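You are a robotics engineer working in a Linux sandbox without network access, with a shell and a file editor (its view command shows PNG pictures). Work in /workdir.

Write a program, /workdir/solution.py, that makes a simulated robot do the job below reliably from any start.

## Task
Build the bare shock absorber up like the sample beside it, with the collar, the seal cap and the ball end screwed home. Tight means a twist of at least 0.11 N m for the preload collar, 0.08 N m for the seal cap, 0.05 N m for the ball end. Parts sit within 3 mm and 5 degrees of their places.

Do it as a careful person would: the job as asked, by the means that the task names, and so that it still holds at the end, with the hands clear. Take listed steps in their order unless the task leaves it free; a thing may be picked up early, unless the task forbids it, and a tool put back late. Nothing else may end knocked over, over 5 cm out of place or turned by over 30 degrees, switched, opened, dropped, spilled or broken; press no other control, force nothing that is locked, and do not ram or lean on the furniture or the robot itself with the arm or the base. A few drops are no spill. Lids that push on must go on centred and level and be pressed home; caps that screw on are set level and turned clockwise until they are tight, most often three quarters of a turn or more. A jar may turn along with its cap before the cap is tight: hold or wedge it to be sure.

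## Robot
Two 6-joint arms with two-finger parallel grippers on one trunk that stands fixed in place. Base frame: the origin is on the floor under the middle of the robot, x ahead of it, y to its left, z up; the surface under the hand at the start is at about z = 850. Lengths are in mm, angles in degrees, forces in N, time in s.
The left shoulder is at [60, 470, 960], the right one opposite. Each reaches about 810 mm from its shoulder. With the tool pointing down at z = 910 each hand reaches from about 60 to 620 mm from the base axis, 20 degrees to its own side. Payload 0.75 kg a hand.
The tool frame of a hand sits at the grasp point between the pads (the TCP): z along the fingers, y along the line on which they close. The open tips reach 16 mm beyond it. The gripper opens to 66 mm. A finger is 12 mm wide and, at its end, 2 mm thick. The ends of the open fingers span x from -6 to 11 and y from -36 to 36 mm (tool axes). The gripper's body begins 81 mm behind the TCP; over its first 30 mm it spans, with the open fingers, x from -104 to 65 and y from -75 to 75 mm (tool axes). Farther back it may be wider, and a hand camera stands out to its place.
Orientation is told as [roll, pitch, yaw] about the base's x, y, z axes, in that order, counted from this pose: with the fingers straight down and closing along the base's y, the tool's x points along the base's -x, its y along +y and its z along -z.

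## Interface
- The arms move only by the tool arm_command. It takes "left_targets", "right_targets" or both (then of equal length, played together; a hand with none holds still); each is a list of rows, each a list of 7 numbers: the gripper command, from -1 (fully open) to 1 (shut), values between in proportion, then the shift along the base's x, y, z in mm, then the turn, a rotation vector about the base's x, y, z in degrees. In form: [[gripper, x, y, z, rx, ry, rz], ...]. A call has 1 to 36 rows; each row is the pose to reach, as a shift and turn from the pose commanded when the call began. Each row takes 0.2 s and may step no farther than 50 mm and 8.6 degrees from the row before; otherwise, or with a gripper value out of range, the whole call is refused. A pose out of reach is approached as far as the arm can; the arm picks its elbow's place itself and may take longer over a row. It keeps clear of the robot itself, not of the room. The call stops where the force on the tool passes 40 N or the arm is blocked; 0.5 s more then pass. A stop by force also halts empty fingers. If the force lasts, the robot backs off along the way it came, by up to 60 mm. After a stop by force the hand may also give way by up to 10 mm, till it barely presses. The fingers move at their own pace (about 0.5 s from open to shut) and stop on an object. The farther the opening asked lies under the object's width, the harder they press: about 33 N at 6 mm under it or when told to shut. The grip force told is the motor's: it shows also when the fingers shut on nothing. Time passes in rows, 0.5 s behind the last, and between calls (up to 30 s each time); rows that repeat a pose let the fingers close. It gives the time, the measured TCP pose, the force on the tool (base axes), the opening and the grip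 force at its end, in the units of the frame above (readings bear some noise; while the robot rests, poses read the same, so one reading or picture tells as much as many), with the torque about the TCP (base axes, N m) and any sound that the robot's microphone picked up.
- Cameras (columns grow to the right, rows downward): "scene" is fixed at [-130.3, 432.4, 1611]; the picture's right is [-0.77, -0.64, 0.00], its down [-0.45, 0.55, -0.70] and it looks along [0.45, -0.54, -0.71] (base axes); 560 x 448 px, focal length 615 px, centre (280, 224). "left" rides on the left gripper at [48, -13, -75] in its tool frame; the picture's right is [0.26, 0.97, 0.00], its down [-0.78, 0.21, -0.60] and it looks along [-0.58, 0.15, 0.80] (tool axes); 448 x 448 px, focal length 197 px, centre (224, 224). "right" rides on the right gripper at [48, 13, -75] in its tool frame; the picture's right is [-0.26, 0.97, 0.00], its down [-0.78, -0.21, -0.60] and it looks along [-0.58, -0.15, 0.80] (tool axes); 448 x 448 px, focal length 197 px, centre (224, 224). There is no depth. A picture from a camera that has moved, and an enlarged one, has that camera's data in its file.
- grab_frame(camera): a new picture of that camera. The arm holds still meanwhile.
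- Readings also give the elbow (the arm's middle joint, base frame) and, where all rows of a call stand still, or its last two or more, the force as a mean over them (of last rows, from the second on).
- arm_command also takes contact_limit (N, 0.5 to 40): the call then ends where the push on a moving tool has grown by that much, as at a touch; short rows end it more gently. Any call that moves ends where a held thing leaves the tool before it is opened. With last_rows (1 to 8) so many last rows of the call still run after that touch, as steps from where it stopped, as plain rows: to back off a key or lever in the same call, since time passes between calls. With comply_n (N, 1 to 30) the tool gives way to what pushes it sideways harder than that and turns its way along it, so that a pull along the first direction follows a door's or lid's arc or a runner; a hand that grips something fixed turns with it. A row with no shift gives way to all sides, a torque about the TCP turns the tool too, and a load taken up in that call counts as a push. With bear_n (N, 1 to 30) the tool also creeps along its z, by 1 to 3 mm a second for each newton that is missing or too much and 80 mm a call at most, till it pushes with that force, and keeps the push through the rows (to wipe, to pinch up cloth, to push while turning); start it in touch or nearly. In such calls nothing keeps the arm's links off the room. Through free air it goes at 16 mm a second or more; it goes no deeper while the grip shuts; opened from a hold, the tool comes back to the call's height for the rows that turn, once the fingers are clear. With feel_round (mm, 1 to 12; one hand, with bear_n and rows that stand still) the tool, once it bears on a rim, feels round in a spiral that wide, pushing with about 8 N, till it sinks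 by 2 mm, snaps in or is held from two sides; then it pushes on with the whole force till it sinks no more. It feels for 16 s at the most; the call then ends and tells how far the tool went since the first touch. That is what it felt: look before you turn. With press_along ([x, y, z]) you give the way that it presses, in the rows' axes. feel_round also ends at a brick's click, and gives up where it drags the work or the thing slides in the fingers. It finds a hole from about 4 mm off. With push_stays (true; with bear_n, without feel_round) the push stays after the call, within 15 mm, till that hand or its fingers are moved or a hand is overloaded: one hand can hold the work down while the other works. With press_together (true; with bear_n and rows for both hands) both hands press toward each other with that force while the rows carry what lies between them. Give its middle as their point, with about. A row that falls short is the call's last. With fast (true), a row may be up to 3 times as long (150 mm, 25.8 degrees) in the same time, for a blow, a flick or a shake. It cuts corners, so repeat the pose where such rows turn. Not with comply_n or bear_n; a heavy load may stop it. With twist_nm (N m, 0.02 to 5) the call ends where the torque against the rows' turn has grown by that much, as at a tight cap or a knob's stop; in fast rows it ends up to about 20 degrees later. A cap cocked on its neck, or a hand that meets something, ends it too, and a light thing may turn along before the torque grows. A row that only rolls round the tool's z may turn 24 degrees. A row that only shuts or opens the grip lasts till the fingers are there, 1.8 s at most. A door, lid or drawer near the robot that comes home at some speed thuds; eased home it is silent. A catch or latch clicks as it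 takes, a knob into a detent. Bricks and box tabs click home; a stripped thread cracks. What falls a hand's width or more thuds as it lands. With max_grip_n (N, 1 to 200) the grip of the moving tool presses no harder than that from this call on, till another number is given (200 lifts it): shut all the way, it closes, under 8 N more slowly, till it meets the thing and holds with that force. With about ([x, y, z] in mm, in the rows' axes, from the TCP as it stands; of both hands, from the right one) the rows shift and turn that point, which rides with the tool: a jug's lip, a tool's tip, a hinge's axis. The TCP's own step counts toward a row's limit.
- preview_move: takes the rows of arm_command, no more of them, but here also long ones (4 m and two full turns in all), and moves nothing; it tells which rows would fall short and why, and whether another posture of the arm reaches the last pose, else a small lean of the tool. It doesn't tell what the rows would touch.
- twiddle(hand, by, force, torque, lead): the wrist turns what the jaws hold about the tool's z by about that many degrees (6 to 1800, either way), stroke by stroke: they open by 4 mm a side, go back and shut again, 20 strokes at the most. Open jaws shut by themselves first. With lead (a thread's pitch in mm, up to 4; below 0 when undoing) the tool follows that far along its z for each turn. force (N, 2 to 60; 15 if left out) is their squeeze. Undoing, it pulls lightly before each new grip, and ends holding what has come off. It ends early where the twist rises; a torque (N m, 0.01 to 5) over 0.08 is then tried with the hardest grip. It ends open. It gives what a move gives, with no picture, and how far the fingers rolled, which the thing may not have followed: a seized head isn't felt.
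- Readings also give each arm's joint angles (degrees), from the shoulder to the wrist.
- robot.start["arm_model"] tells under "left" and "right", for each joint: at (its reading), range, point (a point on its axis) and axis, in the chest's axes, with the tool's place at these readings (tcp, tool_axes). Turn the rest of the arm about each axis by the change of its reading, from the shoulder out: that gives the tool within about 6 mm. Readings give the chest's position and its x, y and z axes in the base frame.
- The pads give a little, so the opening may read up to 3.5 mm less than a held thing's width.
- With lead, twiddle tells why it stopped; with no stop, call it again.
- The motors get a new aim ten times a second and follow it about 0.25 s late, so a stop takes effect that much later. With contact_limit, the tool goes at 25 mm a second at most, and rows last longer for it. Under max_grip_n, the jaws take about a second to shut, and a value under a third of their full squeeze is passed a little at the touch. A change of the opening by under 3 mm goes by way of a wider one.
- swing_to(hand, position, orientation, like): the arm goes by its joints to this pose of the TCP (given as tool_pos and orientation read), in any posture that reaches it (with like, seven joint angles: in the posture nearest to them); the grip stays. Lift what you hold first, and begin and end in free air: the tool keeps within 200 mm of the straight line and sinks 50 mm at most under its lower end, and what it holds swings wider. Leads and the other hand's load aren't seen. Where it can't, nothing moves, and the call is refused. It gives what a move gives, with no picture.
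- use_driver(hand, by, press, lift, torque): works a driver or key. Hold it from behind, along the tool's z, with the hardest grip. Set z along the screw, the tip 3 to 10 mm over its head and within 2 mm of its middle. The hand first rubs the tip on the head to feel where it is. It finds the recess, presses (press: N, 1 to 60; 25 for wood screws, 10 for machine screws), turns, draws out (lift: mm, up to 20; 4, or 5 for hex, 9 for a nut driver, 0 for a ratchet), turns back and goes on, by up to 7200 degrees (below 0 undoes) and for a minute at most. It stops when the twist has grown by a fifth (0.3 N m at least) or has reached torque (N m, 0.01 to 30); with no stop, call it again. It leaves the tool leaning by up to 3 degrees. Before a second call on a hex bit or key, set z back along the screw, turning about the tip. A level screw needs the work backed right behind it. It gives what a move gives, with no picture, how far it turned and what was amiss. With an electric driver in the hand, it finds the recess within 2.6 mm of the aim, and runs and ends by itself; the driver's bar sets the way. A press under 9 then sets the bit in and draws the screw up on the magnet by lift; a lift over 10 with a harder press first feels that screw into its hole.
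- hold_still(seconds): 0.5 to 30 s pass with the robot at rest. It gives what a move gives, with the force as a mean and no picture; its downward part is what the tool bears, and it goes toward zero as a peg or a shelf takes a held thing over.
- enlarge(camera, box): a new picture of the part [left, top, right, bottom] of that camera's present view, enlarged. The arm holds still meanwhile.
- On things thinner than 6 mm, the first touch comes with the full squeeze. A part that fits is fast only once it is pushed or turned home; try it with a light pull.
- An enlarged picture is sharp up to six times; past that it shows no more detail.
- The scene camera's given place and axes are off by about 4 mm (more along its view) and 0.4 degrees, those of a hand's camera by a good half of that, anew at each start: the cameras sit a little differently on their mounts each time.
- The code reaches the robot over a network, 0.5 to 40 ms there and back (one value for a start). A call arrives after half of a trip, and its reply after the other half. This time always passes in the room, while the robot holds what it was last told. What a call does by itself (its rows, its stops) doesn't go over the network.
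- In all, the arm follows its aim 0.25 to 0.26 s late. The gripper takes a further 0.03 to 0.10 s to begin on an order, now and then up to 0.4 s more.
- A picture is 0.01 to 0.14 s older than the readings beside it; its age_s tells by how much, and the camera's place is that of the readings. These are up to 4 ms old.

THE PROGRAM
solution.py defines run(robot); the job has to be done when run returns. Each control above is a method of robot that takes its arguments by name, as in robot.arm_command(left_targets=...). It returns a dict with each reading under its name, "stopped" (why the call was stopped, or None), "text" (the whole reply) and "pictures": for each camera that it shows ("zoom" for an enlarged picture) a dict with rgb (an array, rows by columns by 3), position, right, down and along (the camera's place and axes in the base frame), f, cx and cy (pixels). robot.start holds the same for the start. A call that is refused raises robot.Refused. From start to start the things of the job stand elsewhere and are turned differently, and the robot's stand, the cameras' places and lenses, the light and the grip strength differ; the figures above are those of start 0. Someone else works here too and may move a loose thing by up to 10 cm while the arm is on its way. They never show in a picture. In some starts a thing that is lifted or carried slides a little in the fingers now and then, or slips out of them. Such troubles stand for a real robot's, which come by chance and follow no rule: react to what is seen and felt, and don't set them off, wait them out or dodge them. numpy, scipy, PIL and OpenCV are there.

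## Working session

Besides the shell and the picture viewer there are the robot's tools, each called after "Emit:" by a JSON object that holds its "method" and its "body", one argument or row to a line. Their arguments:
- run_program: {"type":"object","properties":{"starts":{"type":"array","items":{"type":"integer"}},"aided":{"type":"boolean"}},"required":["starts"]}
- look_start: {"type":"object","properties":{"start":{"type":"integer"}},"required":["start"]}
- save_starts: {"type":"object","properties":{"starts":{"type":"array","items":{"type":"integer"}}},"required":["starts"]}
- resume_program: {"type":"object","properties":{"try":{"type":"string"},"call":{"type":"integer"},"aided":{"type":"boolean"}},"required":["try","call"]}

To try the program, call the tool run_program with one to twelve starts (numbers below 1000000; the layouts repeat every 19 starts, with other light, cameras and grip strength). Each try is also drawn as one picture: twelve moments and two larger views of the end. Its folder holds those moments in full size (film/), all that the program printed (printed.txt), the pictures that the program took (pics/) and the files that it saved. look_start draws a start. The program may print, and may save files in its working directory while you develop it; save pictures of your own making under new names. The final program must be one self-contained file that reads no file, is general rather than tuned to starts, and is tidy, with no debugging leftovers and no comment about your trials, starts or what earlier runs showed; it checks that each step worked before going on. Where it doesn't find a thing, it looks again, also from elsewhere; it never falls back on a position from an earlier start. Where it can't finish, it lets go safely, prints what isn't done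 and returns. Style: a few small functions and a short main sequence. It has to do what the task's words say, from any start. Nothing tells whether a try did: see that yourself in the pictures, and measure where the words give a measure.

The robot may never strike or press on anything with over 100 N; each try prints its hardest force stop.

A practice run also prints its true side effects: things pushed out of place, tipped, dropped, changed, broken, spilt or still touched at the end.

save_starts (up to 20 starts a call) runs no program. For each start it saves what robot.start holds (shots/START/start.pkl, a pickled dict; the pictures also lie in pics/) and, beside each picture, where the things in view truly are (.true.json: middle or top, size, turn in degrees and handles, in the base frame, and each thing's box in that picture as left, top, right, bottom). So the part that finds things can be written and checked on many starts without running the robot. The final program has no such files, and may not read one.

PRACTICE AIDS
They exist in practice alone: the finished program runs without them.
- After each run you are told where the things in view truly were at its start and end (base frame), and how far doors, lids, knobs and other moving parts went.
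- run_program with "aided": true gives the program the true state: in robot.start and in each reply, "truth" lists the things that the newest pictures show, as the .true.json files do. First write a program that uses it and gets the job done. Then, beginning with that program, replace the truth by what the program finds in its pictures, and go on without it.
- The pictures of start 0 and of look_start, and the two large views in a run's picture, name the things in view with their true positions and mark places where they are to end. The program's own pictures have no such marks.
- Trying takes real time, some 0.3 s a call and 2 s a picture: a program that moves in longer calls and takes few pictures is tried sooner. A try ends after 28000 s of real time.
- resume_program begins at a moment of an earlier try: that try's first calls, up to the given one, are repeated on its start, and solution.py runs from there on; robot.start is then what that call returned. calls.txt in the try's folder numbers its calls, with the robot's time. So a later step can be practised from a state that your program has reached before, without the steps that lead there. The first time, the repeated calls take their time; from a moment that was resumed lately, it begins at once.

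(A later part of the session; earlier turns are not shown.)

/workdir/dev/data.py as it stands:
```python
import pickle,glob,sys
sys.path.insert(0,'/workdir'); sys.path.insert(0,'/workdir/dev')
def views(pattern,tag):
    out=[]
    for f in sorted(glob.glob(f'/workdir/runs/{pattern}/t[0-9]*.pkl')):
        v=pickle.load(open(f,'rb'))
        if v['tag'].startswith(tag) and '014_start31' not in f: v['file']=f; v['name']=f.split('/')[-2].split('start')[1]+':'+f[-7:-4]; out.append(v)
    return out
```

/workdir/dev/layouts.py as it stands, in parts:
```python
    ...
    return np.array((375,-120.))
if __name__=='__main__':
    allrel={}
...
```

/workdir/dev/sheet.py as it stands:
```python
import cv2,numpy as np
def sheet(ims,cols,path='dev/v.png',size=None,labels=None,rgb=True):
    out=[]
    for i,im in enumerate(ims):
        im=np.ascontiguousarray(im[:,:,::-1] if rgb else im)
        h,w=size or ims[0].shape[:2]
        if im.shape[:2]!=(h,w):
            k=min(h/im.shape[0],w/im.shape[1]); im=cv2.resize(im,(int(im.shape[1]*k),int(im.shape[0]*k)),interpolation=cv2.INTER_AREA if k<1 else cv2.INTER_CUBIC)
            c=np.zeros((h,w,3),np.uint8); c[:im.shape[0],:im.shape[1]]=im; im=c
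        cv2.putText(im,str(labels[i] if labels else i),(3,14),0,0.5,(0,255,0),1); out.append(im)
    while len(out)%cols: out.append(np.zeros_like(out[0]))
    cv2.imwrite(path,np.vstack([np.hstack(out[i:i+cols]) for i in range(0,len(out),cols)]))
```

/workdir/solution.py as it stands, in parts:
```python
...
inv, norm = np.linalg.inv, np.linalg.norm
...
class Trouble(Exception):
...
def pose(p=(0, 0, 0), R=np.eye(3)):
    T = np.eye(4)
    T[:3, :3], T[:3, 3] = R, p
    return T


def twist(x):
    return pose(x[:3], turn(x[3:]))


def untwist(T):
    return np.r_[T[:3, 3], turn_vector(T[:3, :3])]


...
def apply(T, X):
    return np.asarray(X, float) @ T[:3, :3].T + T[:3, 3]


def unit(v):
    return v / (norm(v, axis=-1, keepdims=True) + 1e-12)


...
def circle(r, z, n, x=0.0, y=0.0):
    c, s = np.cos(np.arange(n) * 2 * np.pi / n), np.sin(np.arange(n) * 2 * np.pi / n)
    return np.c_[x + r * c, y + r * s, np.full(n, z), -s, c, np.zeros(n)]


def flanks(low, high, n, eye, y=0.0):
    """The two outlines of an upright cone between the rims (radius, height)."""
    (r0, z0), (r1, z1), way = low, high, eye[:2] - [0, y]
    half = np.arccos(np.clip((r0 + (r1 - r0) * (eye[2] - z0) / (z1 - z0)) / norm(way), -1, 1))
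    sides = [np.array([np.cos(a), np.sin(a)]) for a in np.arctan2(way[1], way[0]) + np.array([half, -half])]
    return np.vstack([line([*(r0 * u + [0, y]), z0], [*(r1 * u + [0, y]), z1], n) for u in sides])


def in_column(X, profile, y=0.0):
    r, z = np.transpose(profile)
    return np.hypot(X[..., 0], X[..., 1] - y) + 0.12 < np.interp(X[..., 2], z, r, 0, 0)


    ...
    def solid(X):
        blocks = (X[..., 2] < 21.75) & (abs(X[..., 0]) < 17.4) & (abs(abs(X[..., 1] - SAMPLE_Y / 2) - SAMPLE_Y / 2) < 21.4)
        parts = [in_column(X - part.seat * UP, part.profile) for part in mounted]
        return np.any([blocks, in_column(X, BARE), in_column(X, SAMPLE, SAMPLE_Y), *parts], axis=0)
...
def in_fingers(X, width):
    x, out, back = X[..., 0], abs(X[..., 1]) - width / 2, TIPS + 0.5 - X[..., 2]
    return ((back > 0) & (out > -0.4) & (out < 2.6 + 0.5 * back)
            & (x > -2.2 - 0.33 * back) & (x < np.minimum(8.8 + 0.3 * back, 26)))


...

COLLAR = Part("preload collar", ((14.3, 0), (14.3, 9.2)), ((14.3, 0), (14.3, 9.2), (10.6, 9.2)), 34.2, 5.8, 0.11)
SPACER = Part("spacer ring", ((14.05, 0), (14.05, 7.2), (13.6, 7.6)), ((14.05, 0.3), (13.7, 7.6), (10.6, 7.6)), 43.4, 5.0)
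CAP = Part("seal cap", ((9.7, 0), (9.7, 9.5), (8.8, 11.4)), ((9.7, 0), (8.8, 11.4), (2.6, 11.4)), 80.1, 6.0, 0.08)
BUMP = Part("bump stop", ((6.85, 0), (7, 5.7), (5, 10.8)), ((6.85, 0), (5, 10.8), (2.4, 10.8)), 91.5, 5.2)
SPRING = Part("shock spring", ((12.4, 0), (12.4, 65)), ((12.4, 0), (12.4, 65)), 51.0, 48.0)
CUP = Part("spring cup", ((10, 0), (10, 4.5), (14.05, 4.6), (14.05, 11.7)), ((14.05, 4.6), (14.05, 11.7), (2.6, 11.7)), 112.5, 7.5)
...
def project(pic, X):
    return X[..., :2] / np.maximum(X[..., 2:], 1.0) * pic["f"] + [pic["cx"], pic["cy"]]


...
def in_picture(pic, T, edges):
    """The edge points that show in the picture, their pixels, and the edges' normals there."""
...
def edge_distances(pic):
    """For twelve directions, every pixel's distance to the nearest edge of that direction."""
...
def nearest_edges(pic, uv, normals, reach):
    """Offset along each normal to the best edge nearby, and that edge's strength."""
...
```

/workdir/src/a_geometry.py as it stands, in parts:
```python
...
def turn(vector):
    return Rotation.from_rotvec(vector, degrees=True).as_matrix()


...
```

View /workdir/dev/v.png

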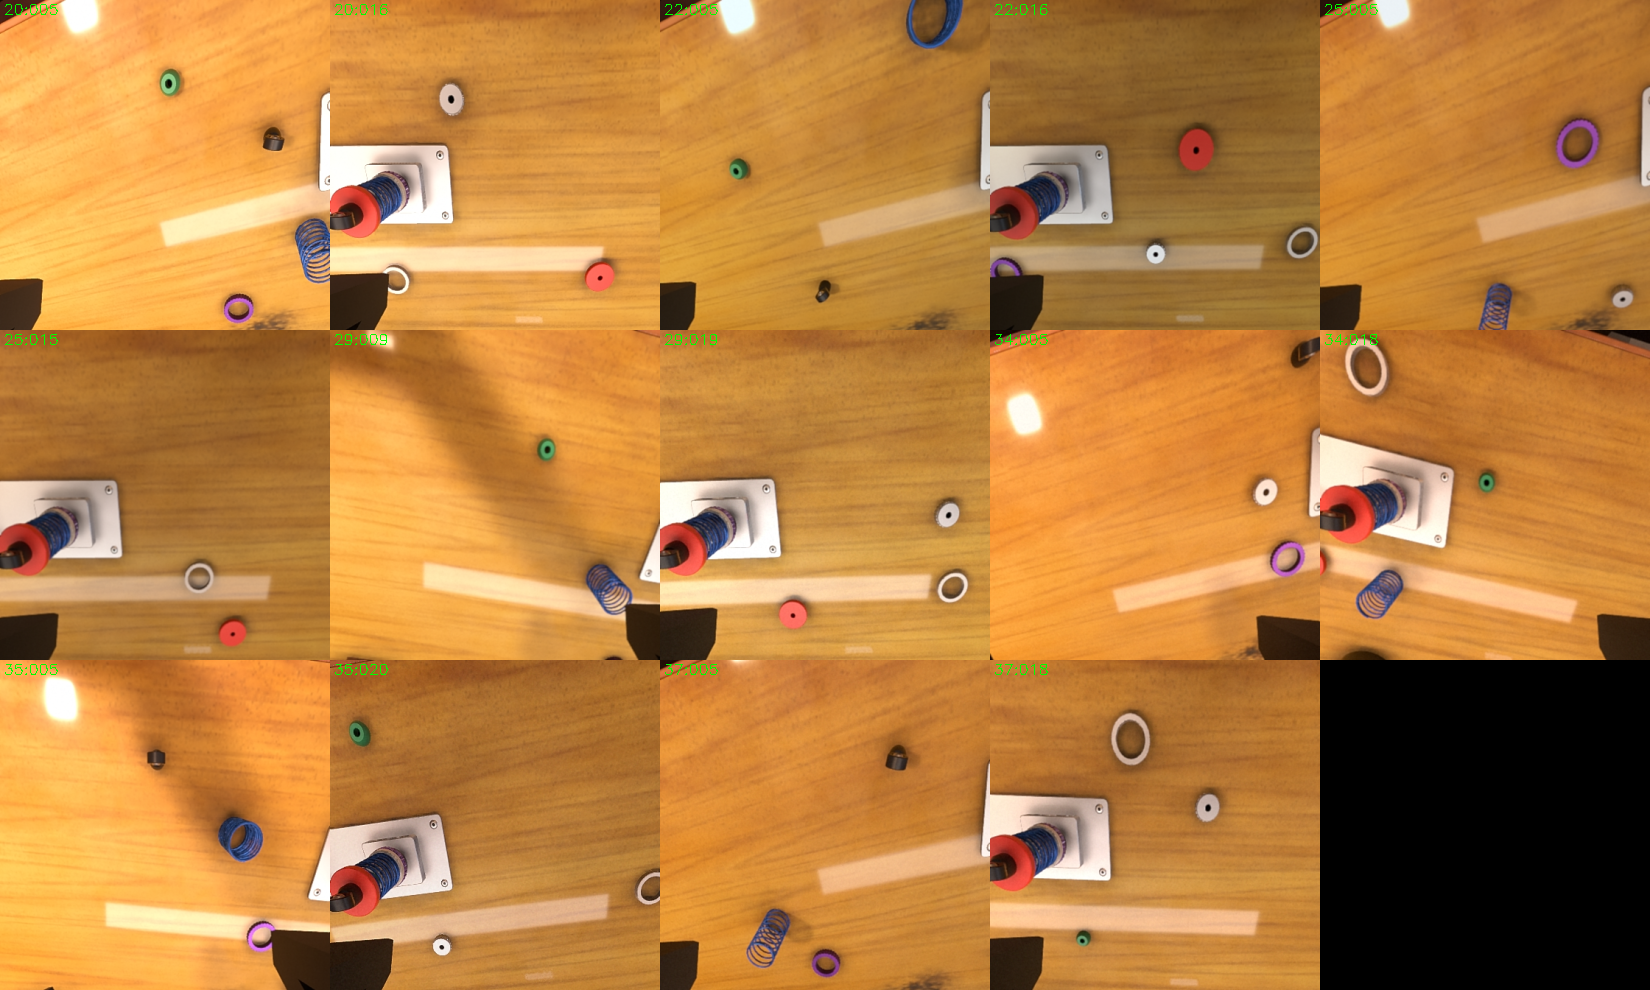

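```bash
cd /workdir && python3 - <<'E'
import sys; sys.path.insert(0,'/workdir/dev')
from data import *; from sheet import sheet
import numpy as np
from solution import *
ims=[];lab=[]
for tag,n,half in (('far ball',10,90),('far shock',5,170),('far spring cup',2,90),('far seal',2,80),('far bump',1,70)):
    V=views('014*',tag); 
    V=sorted(V,key=lambda v:-abs(np.degrees(np.arctan2(norm(inv(v['T'])[:2,3]),inv(v['T'])[2,3]))))[:n]
    for v in V:
        im=v['pic']['rgb']; uv=project(v['pic'],apply(v['T'],[0,0,32 if 'shock' in tag else 10])).astype(int); im=np.pad(im,((200,200),(200,200),(0,0)))
        ims.append(im[uv[1]+200-half:uv[1]+200+half,uv[0]+200-half:uv[0]+200+half]); lab.append(v['name'])
sheet(ims,5,size=(300,300),labels=lab)
E
```

```text
(no output)
```

View /workdir/dev/v.png

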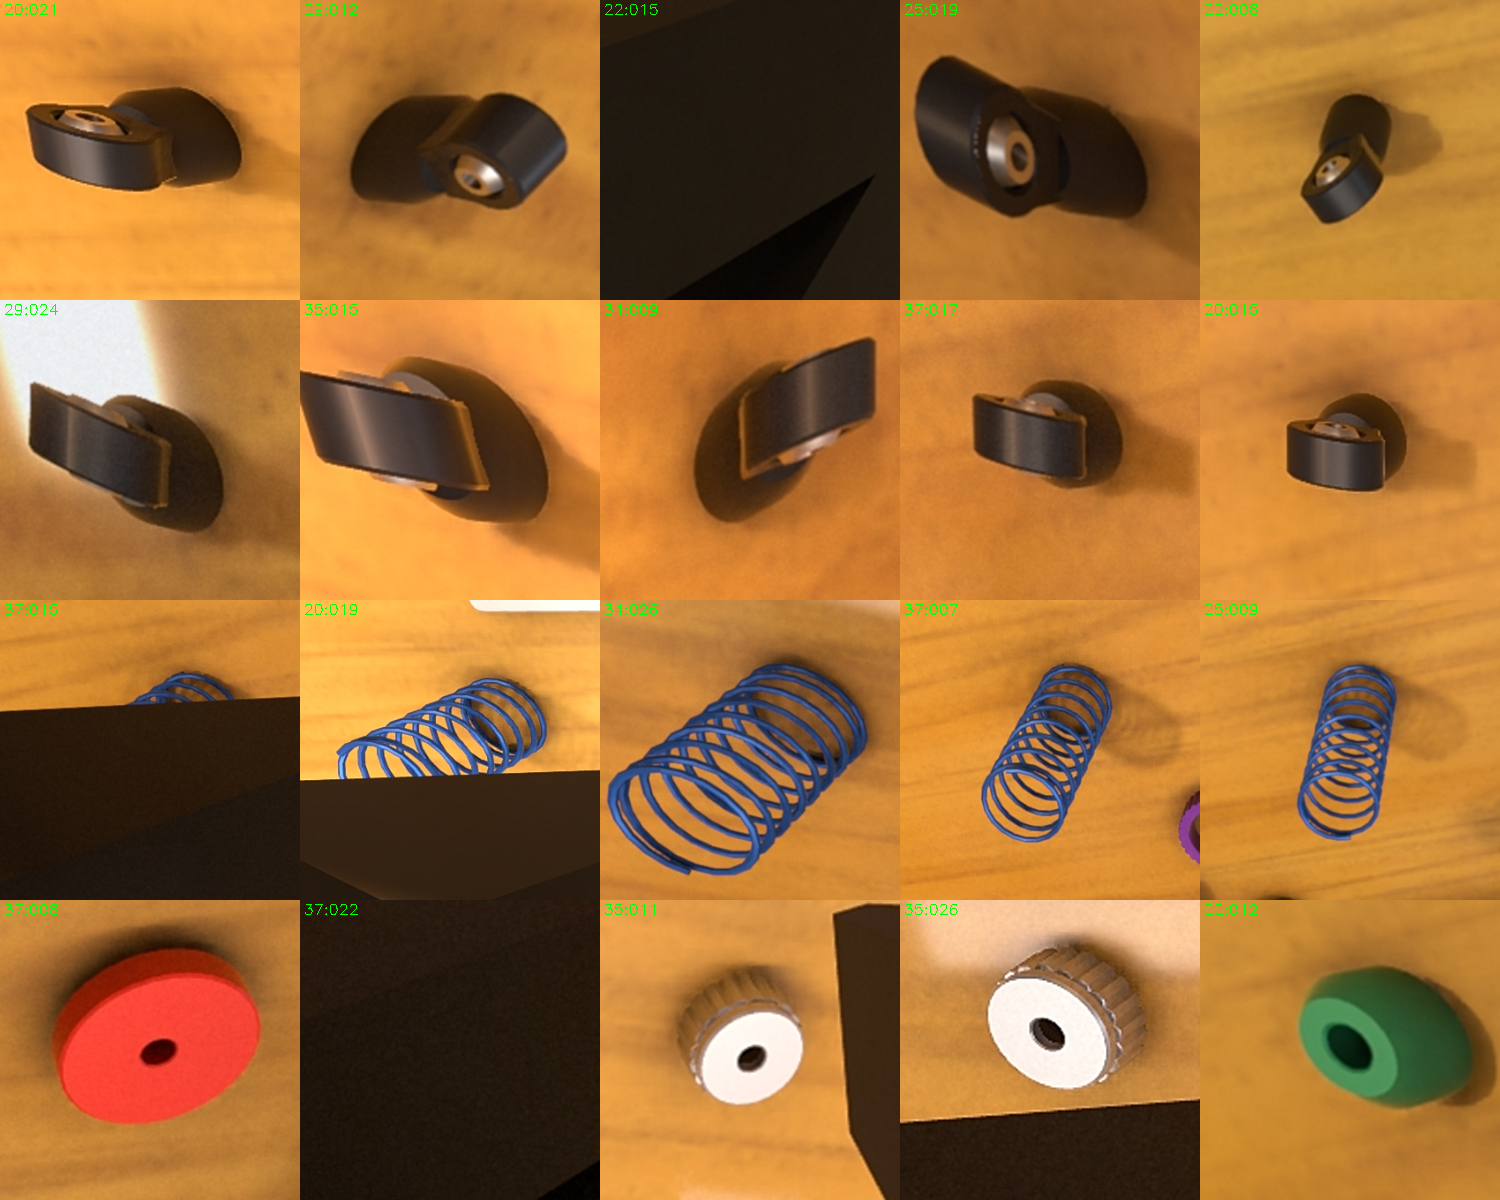

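```bash
cd /workdir && cat > dev/fitparts.py <<'E'
import sys; sys.path.insert(0,'/workdir/dev'); sys.path.insert(0,'/workdir')
from data import *; from sheet import sheet
from solution import *
def add_hides(v):
    lens,width=v['lens'],v['width']
    def hides(X):
        rays=unit(X)[:,None]*np.minimum(np.arange(30,190,1.5),norm(X,axis=1)[:,None]-1)[...,None]
        return in_fingers(apply(lens,rays),width).any(1)
    v['pic']['hides']=hides
def vis(E,eye,solid):
    steps=np.r_[0.6:30:0.6][:,None]
    return ~solid(E[:,None,:3]+unit(eye-E[:,:3])[:,None]*steps).any(1)
def joint_fit(views,model,P,free,widths,psig=2.):
    T0=[v['T0'] for v in views]; P0=dict(P)
    for it,w in enumerate(widths):
        rows=[];rs=[];sc=[]; n=len(free)+6*len(views); counts=[]
        for k,v in enumerate(views):
            T=v['T']; eye=inv(T)[:3,3]; pic=v['pic']
            E,ok=model(P,eye); uv=project(pic,apply(T,E[:,:3])); ok=ok&((uv>4)&(uv<444)).all(1)&~pic['hides'](apply(T,E[:,:3]))
            X,uv,nn=in_picture(pic,T,E[ok]); C=apply(T,X); width=max(1.8,w*pic['f']/np.median(C[:,2]))
            off,stg=nearest_edges(pic,uv,nn,width); good=stg>3
            g=(np.c_[nn,-(nn*C[:,:2]).sum(1)/C[:,2]]*pic['f']/C[:,2:])@T[:3,:3]; A=np.zeros((len(X),n))
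            A[:,len(free)+6*k:len(free)+6*k+6]=np.c_[g,np.cross(X,g)*np.pi/180]
            for j,key in enumerate(free): A[:,j]=((model({**P,key:P[key]+.001},eye)[0][ok,:3]-X)*g).sum(1)/.001
            rows.append(A[good]);rs.append(off[good]);sc.append(np.full(good.sum(),.3*width)); counts.append(len(X))
        A=np.vstack(rows);r=np.concatenate(rs);sc=np.concatenate(sc); x=np.zeros(n)
        pr=1/np.r_[[psig]*len(free),np.concatenate([v['sigma'] for v in views])]**2; back=np.r_[[P0[k]-P[k] for k in free],np.concatenate([untwist(inv(v['T'])@t) for v,t in zip(views,T0)])]
        for _ in range(8):
            W=1/(1+((r-A@x)/sc)**2)**2/(4*sc)**2; x=np.linalg.solve(A.T@(A*W[:,None])+np.diag(pr),A.T@(W*r)+pr*back)
        for j,key in enumerate(free): P[key]+=x[j]
        for k,v in enumerate(views): v['T']=v['T']@twist(x[len(free)+6*k:len(free)+6*k+6])
    res=np.split(abs(r-A@x)/sc<1.1,np.cumsum([len(a) for a in rs])[:-1]); shares=np.array([a.sum()/c for a,c in zip(res,counts)])
    D=np.array([untwist(inv(t)@v['T']) for v,t in zip(views,T0)])
    print('n',len(views),'share',np.percentile(shares,[0,25,50,100]).round(2),'dz',D[:,2].mean().round(2),{k:round(float(v),2) for k,v in P.items()})
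    return shares
def load(name,model,P,search=True):
    V=views('014*','far '+name)+(views('013*','table '+name) if name not in('ball end','shock spring') else []); out=[]
    for v in V:
        add_hides(v); E,ok=model(P,inv(v['T'])[:3,3])
        if len(in_picture(v['pic'],v['T'],E[ok])[0])<0.97*ok.sum(): continue
        v['T0']=v['T'].copy(); v['sigma']=np.array([3,3,.5,.15,.15,.5]); out.append(v)
        if search: v['T']=grid(v,model,P)[0]
    return out
def grid(v,model,P):
    T,pic=v['T0'],v['pic']; E,ok=model(P,inv(T)[:3,3]); X,uv,nn=in_picture(pic,T,E[ok]); bins=np.round(np.arctan2(nn[:,1],nn[:,0])/np.pi*12).astype(int)%12
    G=np.array([[x,y,0] for x in np.arange(-5,5,.25) for y in np.arange(-5,5,.25)]); uv=np.clip(project(pic,apply(T,X[None]+G[:,None])).astype(int)+1,0,449)
    c=np.minimum(edge_distances(pic)[bins,uv[...,1],uv[...,0]]/3,1).mean(1); return T@pose(G[c.argmin()]),c.min()
def lathe(profile,rims):
    def model(P,eye):
        val=lambda a:P[a] if isinstance(a,str) else a
        pr=[(val(r),val(z)) for r,z in profile]
        E=np.vstack([circle(val(r),val(z),48) for r,z in rims]+[flanks(a,b,5,eye) for a,b in zip(pr,pr[1:]) if b[1]-a[1]>1.7])
        return E,vis(E,eye,lambda X:in_column(X,pr)&(np.hypot(X[...,0],X[...,1])>P.get('bore',0)+.1))
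    return model
def show(V,model,P,half,n=5):
    ims=[]
    for v in V[::max(1,len(V)//n)][:n]:
        im=cv2.resize(v['pic']['rgb'],None,fx=3,fy=3,interpolation=cv2.INTER_CUBIC); E,ok=model(P,inv(v['T'])[:3,3]); uv=in_picture(v['pic'],v['T'],E[ok])[1]*3
        for u,w in uv: im[int(w)-1:int(w)+1,int(u)-1:int(u)+1]=(0,255,0)
        c=((uv.min(0)+uv.max(0))/2).astype(int)+600; h=int((uv.max(0)-uv.min(0)).max()*.6); im=np.pad(im,((600,600),(600,600),(0,0))); ims.append(im[c[1]-h:c[1]+h,c[0]-h:c[0]+h])
    return ims
if __name__=='__main__':
    specs={'preload collar':(lathe([('R',0),('R','h')],[('R',0),('R','h'),('bore','h'),('bore',0)]),dict(R=14.2,h=9.2,bore=10.6)),
     'spacer ring':(lathe([('R',0),('R','h')],[('R',0),('R','h'),('bore','h'),('bore',0)]),dict(R=13.9,h=7.6,bore=10.6)),
     'seal cap':(lathe([('R',0),('R','h1'),('r','h2'),('r','h')],[('R',0),('r','h'),('hole','h')]),dict(R=9.6,h1=9,h2=9.1,r=8.8,h=11.4,hole=2.5)),
     'bump stop':(lathe([('r0',0),('R','h1'),('r','h')],[('r0',0),('R','h1'),('r','h'),('hole','h')]),dict(r0=6.7,R=7,h1=4,r=5,h=10.8,hole=2.4)),
     'spring cup':(lathe([('R','h1'),('R','h')],[('R','h1'),('R','h'),('hole','h')]),dict(R=14,h1=4.6,h=11.7,hole=2.5))}
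    ims=[]
    for name,(model,P) in specs.items():
        V=load(name,model,P); print(name); joint_fit(V,model,P,[k for k in P if k!='h2'],(1,.7,.5,.4,.3,.3,.3)); ims+=show(V,model,P,0,4)
    sheet(ims,5,size=(320,320))
E
time python3 dev/fitparts.py
```

```text
preload collar
n 14 share [0.53 0.7  0.75 0.91] dz 0.01 {'R': 14.36, 'h': 8.87, 'bore': 10.64}
spacer ring
n 17 share [0.62 0.78 0.88 0.96] dz -0.01 {'R': 14.05, 'h': 7.16, 'bore': 10.68}
seal cap
n 18 share [0.6  0.71 0.79 0.9 ] dz 0.0 {'R': 9.61, 'h1': 9.0, 'h2': 9.1, 'r': 8.54, 'h': 11.46, 'hole': 2.45}
bump stop
n 19 share [0.66 0.75 0.79 0.89] dz 0.0 {'r0': 6.9, 'R': 7.01, 'h1': 5.94, 'r': 5.03, 'h': 10.61, 'hole': 2.35}
spring cup
n 17 share [0.66 0.79 0.85 0.95] dz 0.0 {'R': 13.97, 'h1': 4.87, 'h': 12.21, 'hole': 2.44}
real	0m14.332s
user	0m16.689s
sys	0m1.399s
```

View /workdir/dev/v.png

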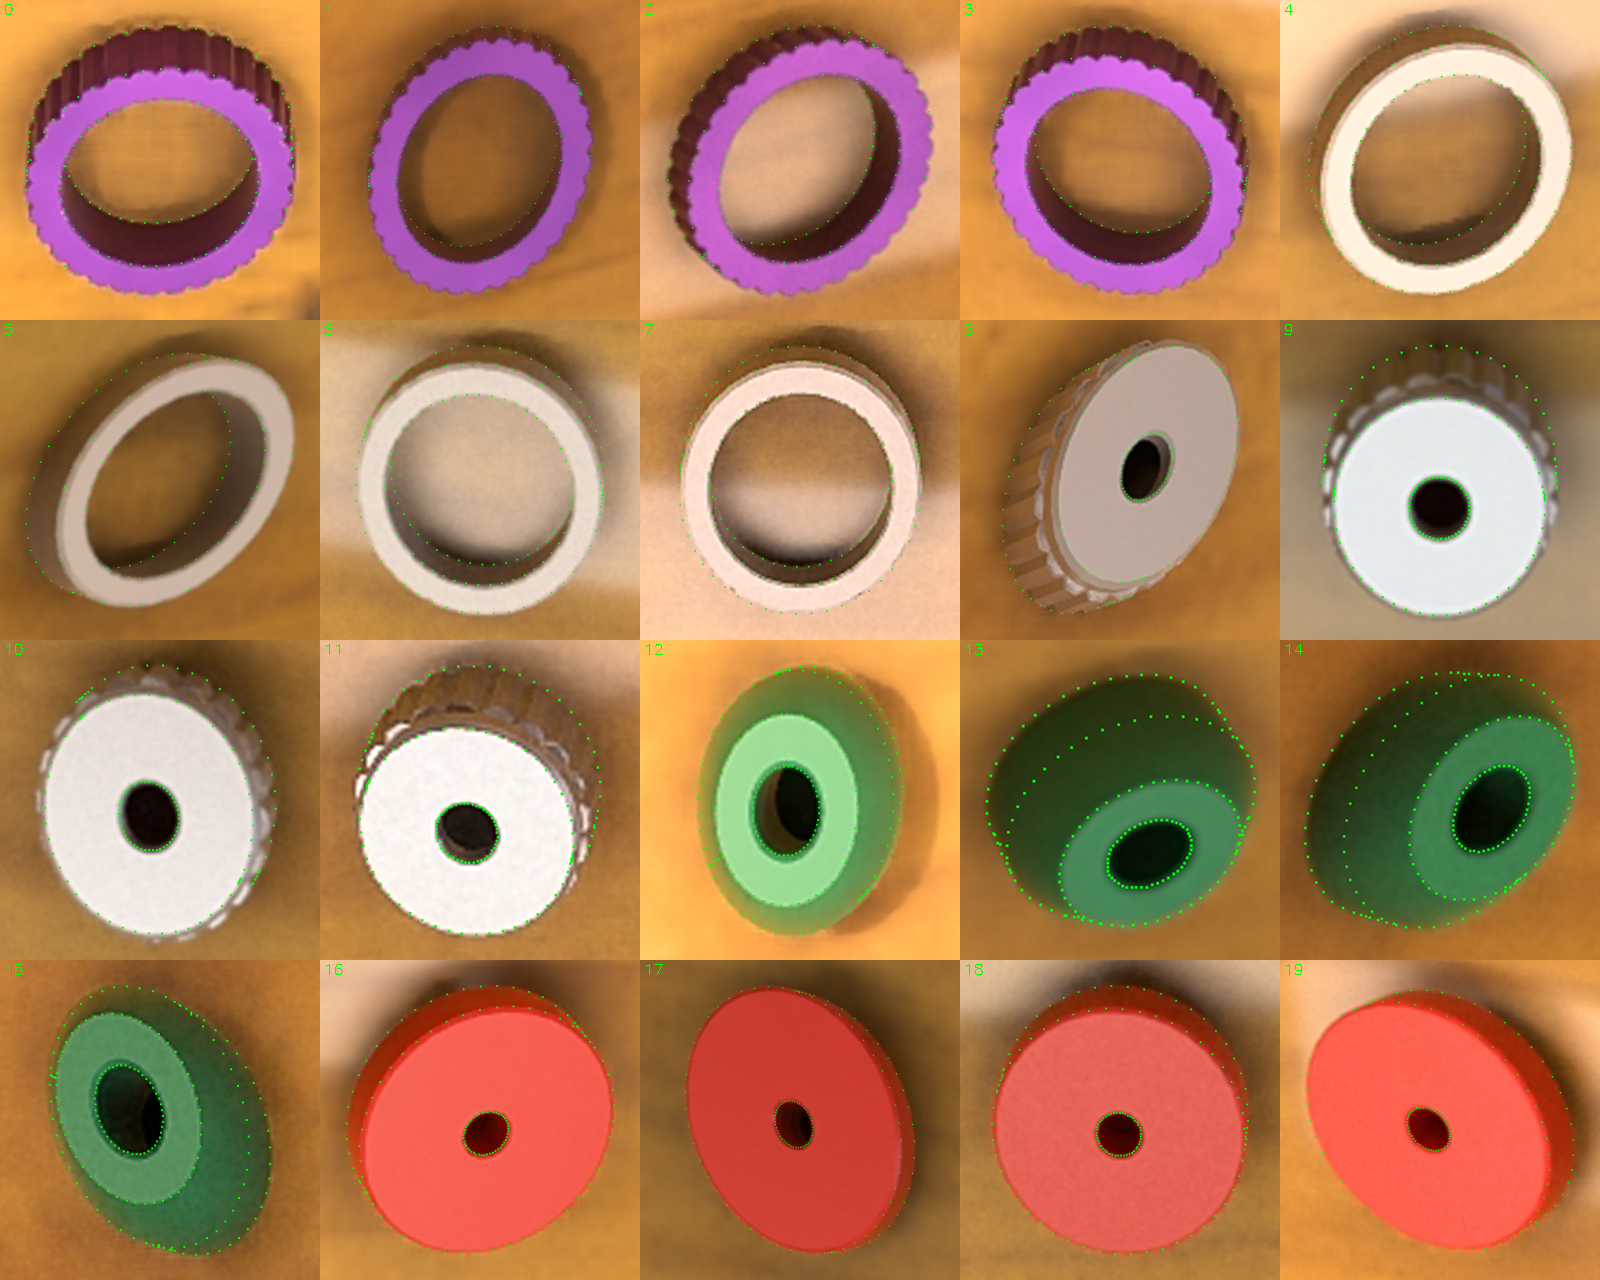

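```bash
cd /workdir && cat > dev/fit2.py <<'E'
from fitparts import *
def ball(P,eye):
    pr=[(P['r0'],0),(P['r1'],P['h'])]; R,t,zc=P['R'],P['t'],P['zc']
    F=pose([0,0,zc],turn([90,0,0])); e=apply(inv(F),eye)   # eye axis along y
    ring=np.vstack([circle(R,t,36),circle(R,-t,36),flanks((R,-t),(R,t),6,e),circle(P['hole'],np.sign(e[2])*t,18)])
    E=np.vstack([circle(P['r0'],0,36),flanks(*pr,8,eye),np.c_[apply(F,ring[:,:3]),ring[:,3:]@F[:3,:3].T]])
    ok=vis(E,eye,lambda X:in_column(X,pr)|((np.hypot(X[...,0],X[...,2]-zc)<R-.12)&(abs(X[...,1])<t-.12)))
    ok[52:]&=E[52:,2]>P['cut']
    return E,ok
def helix(P,eye):
    n=P['n']; s=np.linspace(0,1,240); t=s*n; a=2*np.pi*t*P['hand']+np.radians(P['phase'])
    def at(t):
        a=2*np.pi*t*P['hand']+np.radians(P['phase']); z=np.interp(t,[-1,0,P['c'],n-P['c'],n,n+1],[P['w']-P['p0']/P['c'],P['w'],P['w']+P['p0'],P['h']-P['w']-P['p0'],P['h']-P['w'],P['h']-P['w']+P['p0']/P['c']]); return np.c_[P['R']*np.cos(a),P['R']*np.sin(a),z]
    X=at(t); D=unit(at(t+.002)-X); N=unit(np.cross(D,eye-X))*P['w']
    E=np.vstack([np.c_[X+N,D],np.c_[X-N,D]]); return E,np.ones(len(E),bool)
if __name__=='__main__':
    P=dict(r0=5.9,r1=5.9,h=12,R=7.4,t=3.3,zc=20.6,hole=4.3,cut=18)
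    V=load('ball end',ball,P); joint_fit(V,ball,P,[k for k in P if k not in('cut','h')],(1.5,1,1,.7,.5,.4,.3,.3,.3)); ims=show(V,ball,P,0,10)
    P=dict(R=11.5,w=.7,h=65,n=10,c=1,p0=1.5,hand=1,phase=0)
    V=load('shock spring',helix,P,False); res=[]
    for hand in (1,-1):
      for n in (9,9.5,10,10.5,11):
        for ph in (0,90,180,270):
            Q={**P,'hand':hand,'n':n,'phase':ph}; res.append((np.mean([grid(v,helix,Q)[1] for v in V[::5]]).round(3),hand,n,ph))
    print(sorted(res)[:6]); _,P['hand'],P['n'],P['phase']=min(res)
    V=load('shock spring',helix,P); joint_fit(V,helix,P,['R','w','h','n','c','p0'],(1,.7,.5,.5,.4,.4,.3,.3,.3)); ims+=show(V,helix,P,0,5)
    sheet(ims,5,size=(320,320))
E
cd dev; time python3 fit2.py; cd ..; mv dev/dev/v.png dev/v.png 2>/dev/null; sed -i "s#path='dev/v.png'#path='/workdir/dev/v.png'#" dev/sheet.py; (cd dev; python3 fit2.py >/dev/null)
```

```text
n 15 share [0.64 0.66 0.68 0.86] dz 0.0 {'r0': 5.94, 'r1': 5.98, 'h': 12.0, 'R': 6.69, 't': 3.2, 'zc': 20.31, 'hole': 4.16, 'cut': 18.0}
[(np.float32(0.431), 1, 9, 0), (np.float32(0.455), 1, 9.5, 90), (np.float32(0.468), 1, 9, 270), (np.float32(0.47), 1, 9.5, 0), (np.float32(0.47), 1, 9.5, 180), (np.float32(0.473), 1, 9.5, 270)]
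n 11 share [0.49 0.58 0.62 0.71] dz 0.01 {'R': 11.68, 'w': 0.77, 'h': 65.17, 'n': 8.99, 'c': 0.9, 'p0': 1.7, 'hand': 1.0, 'phase': 0.0}
real	0m15.822s
user	0m15.959s
sys	0m1.708s
```

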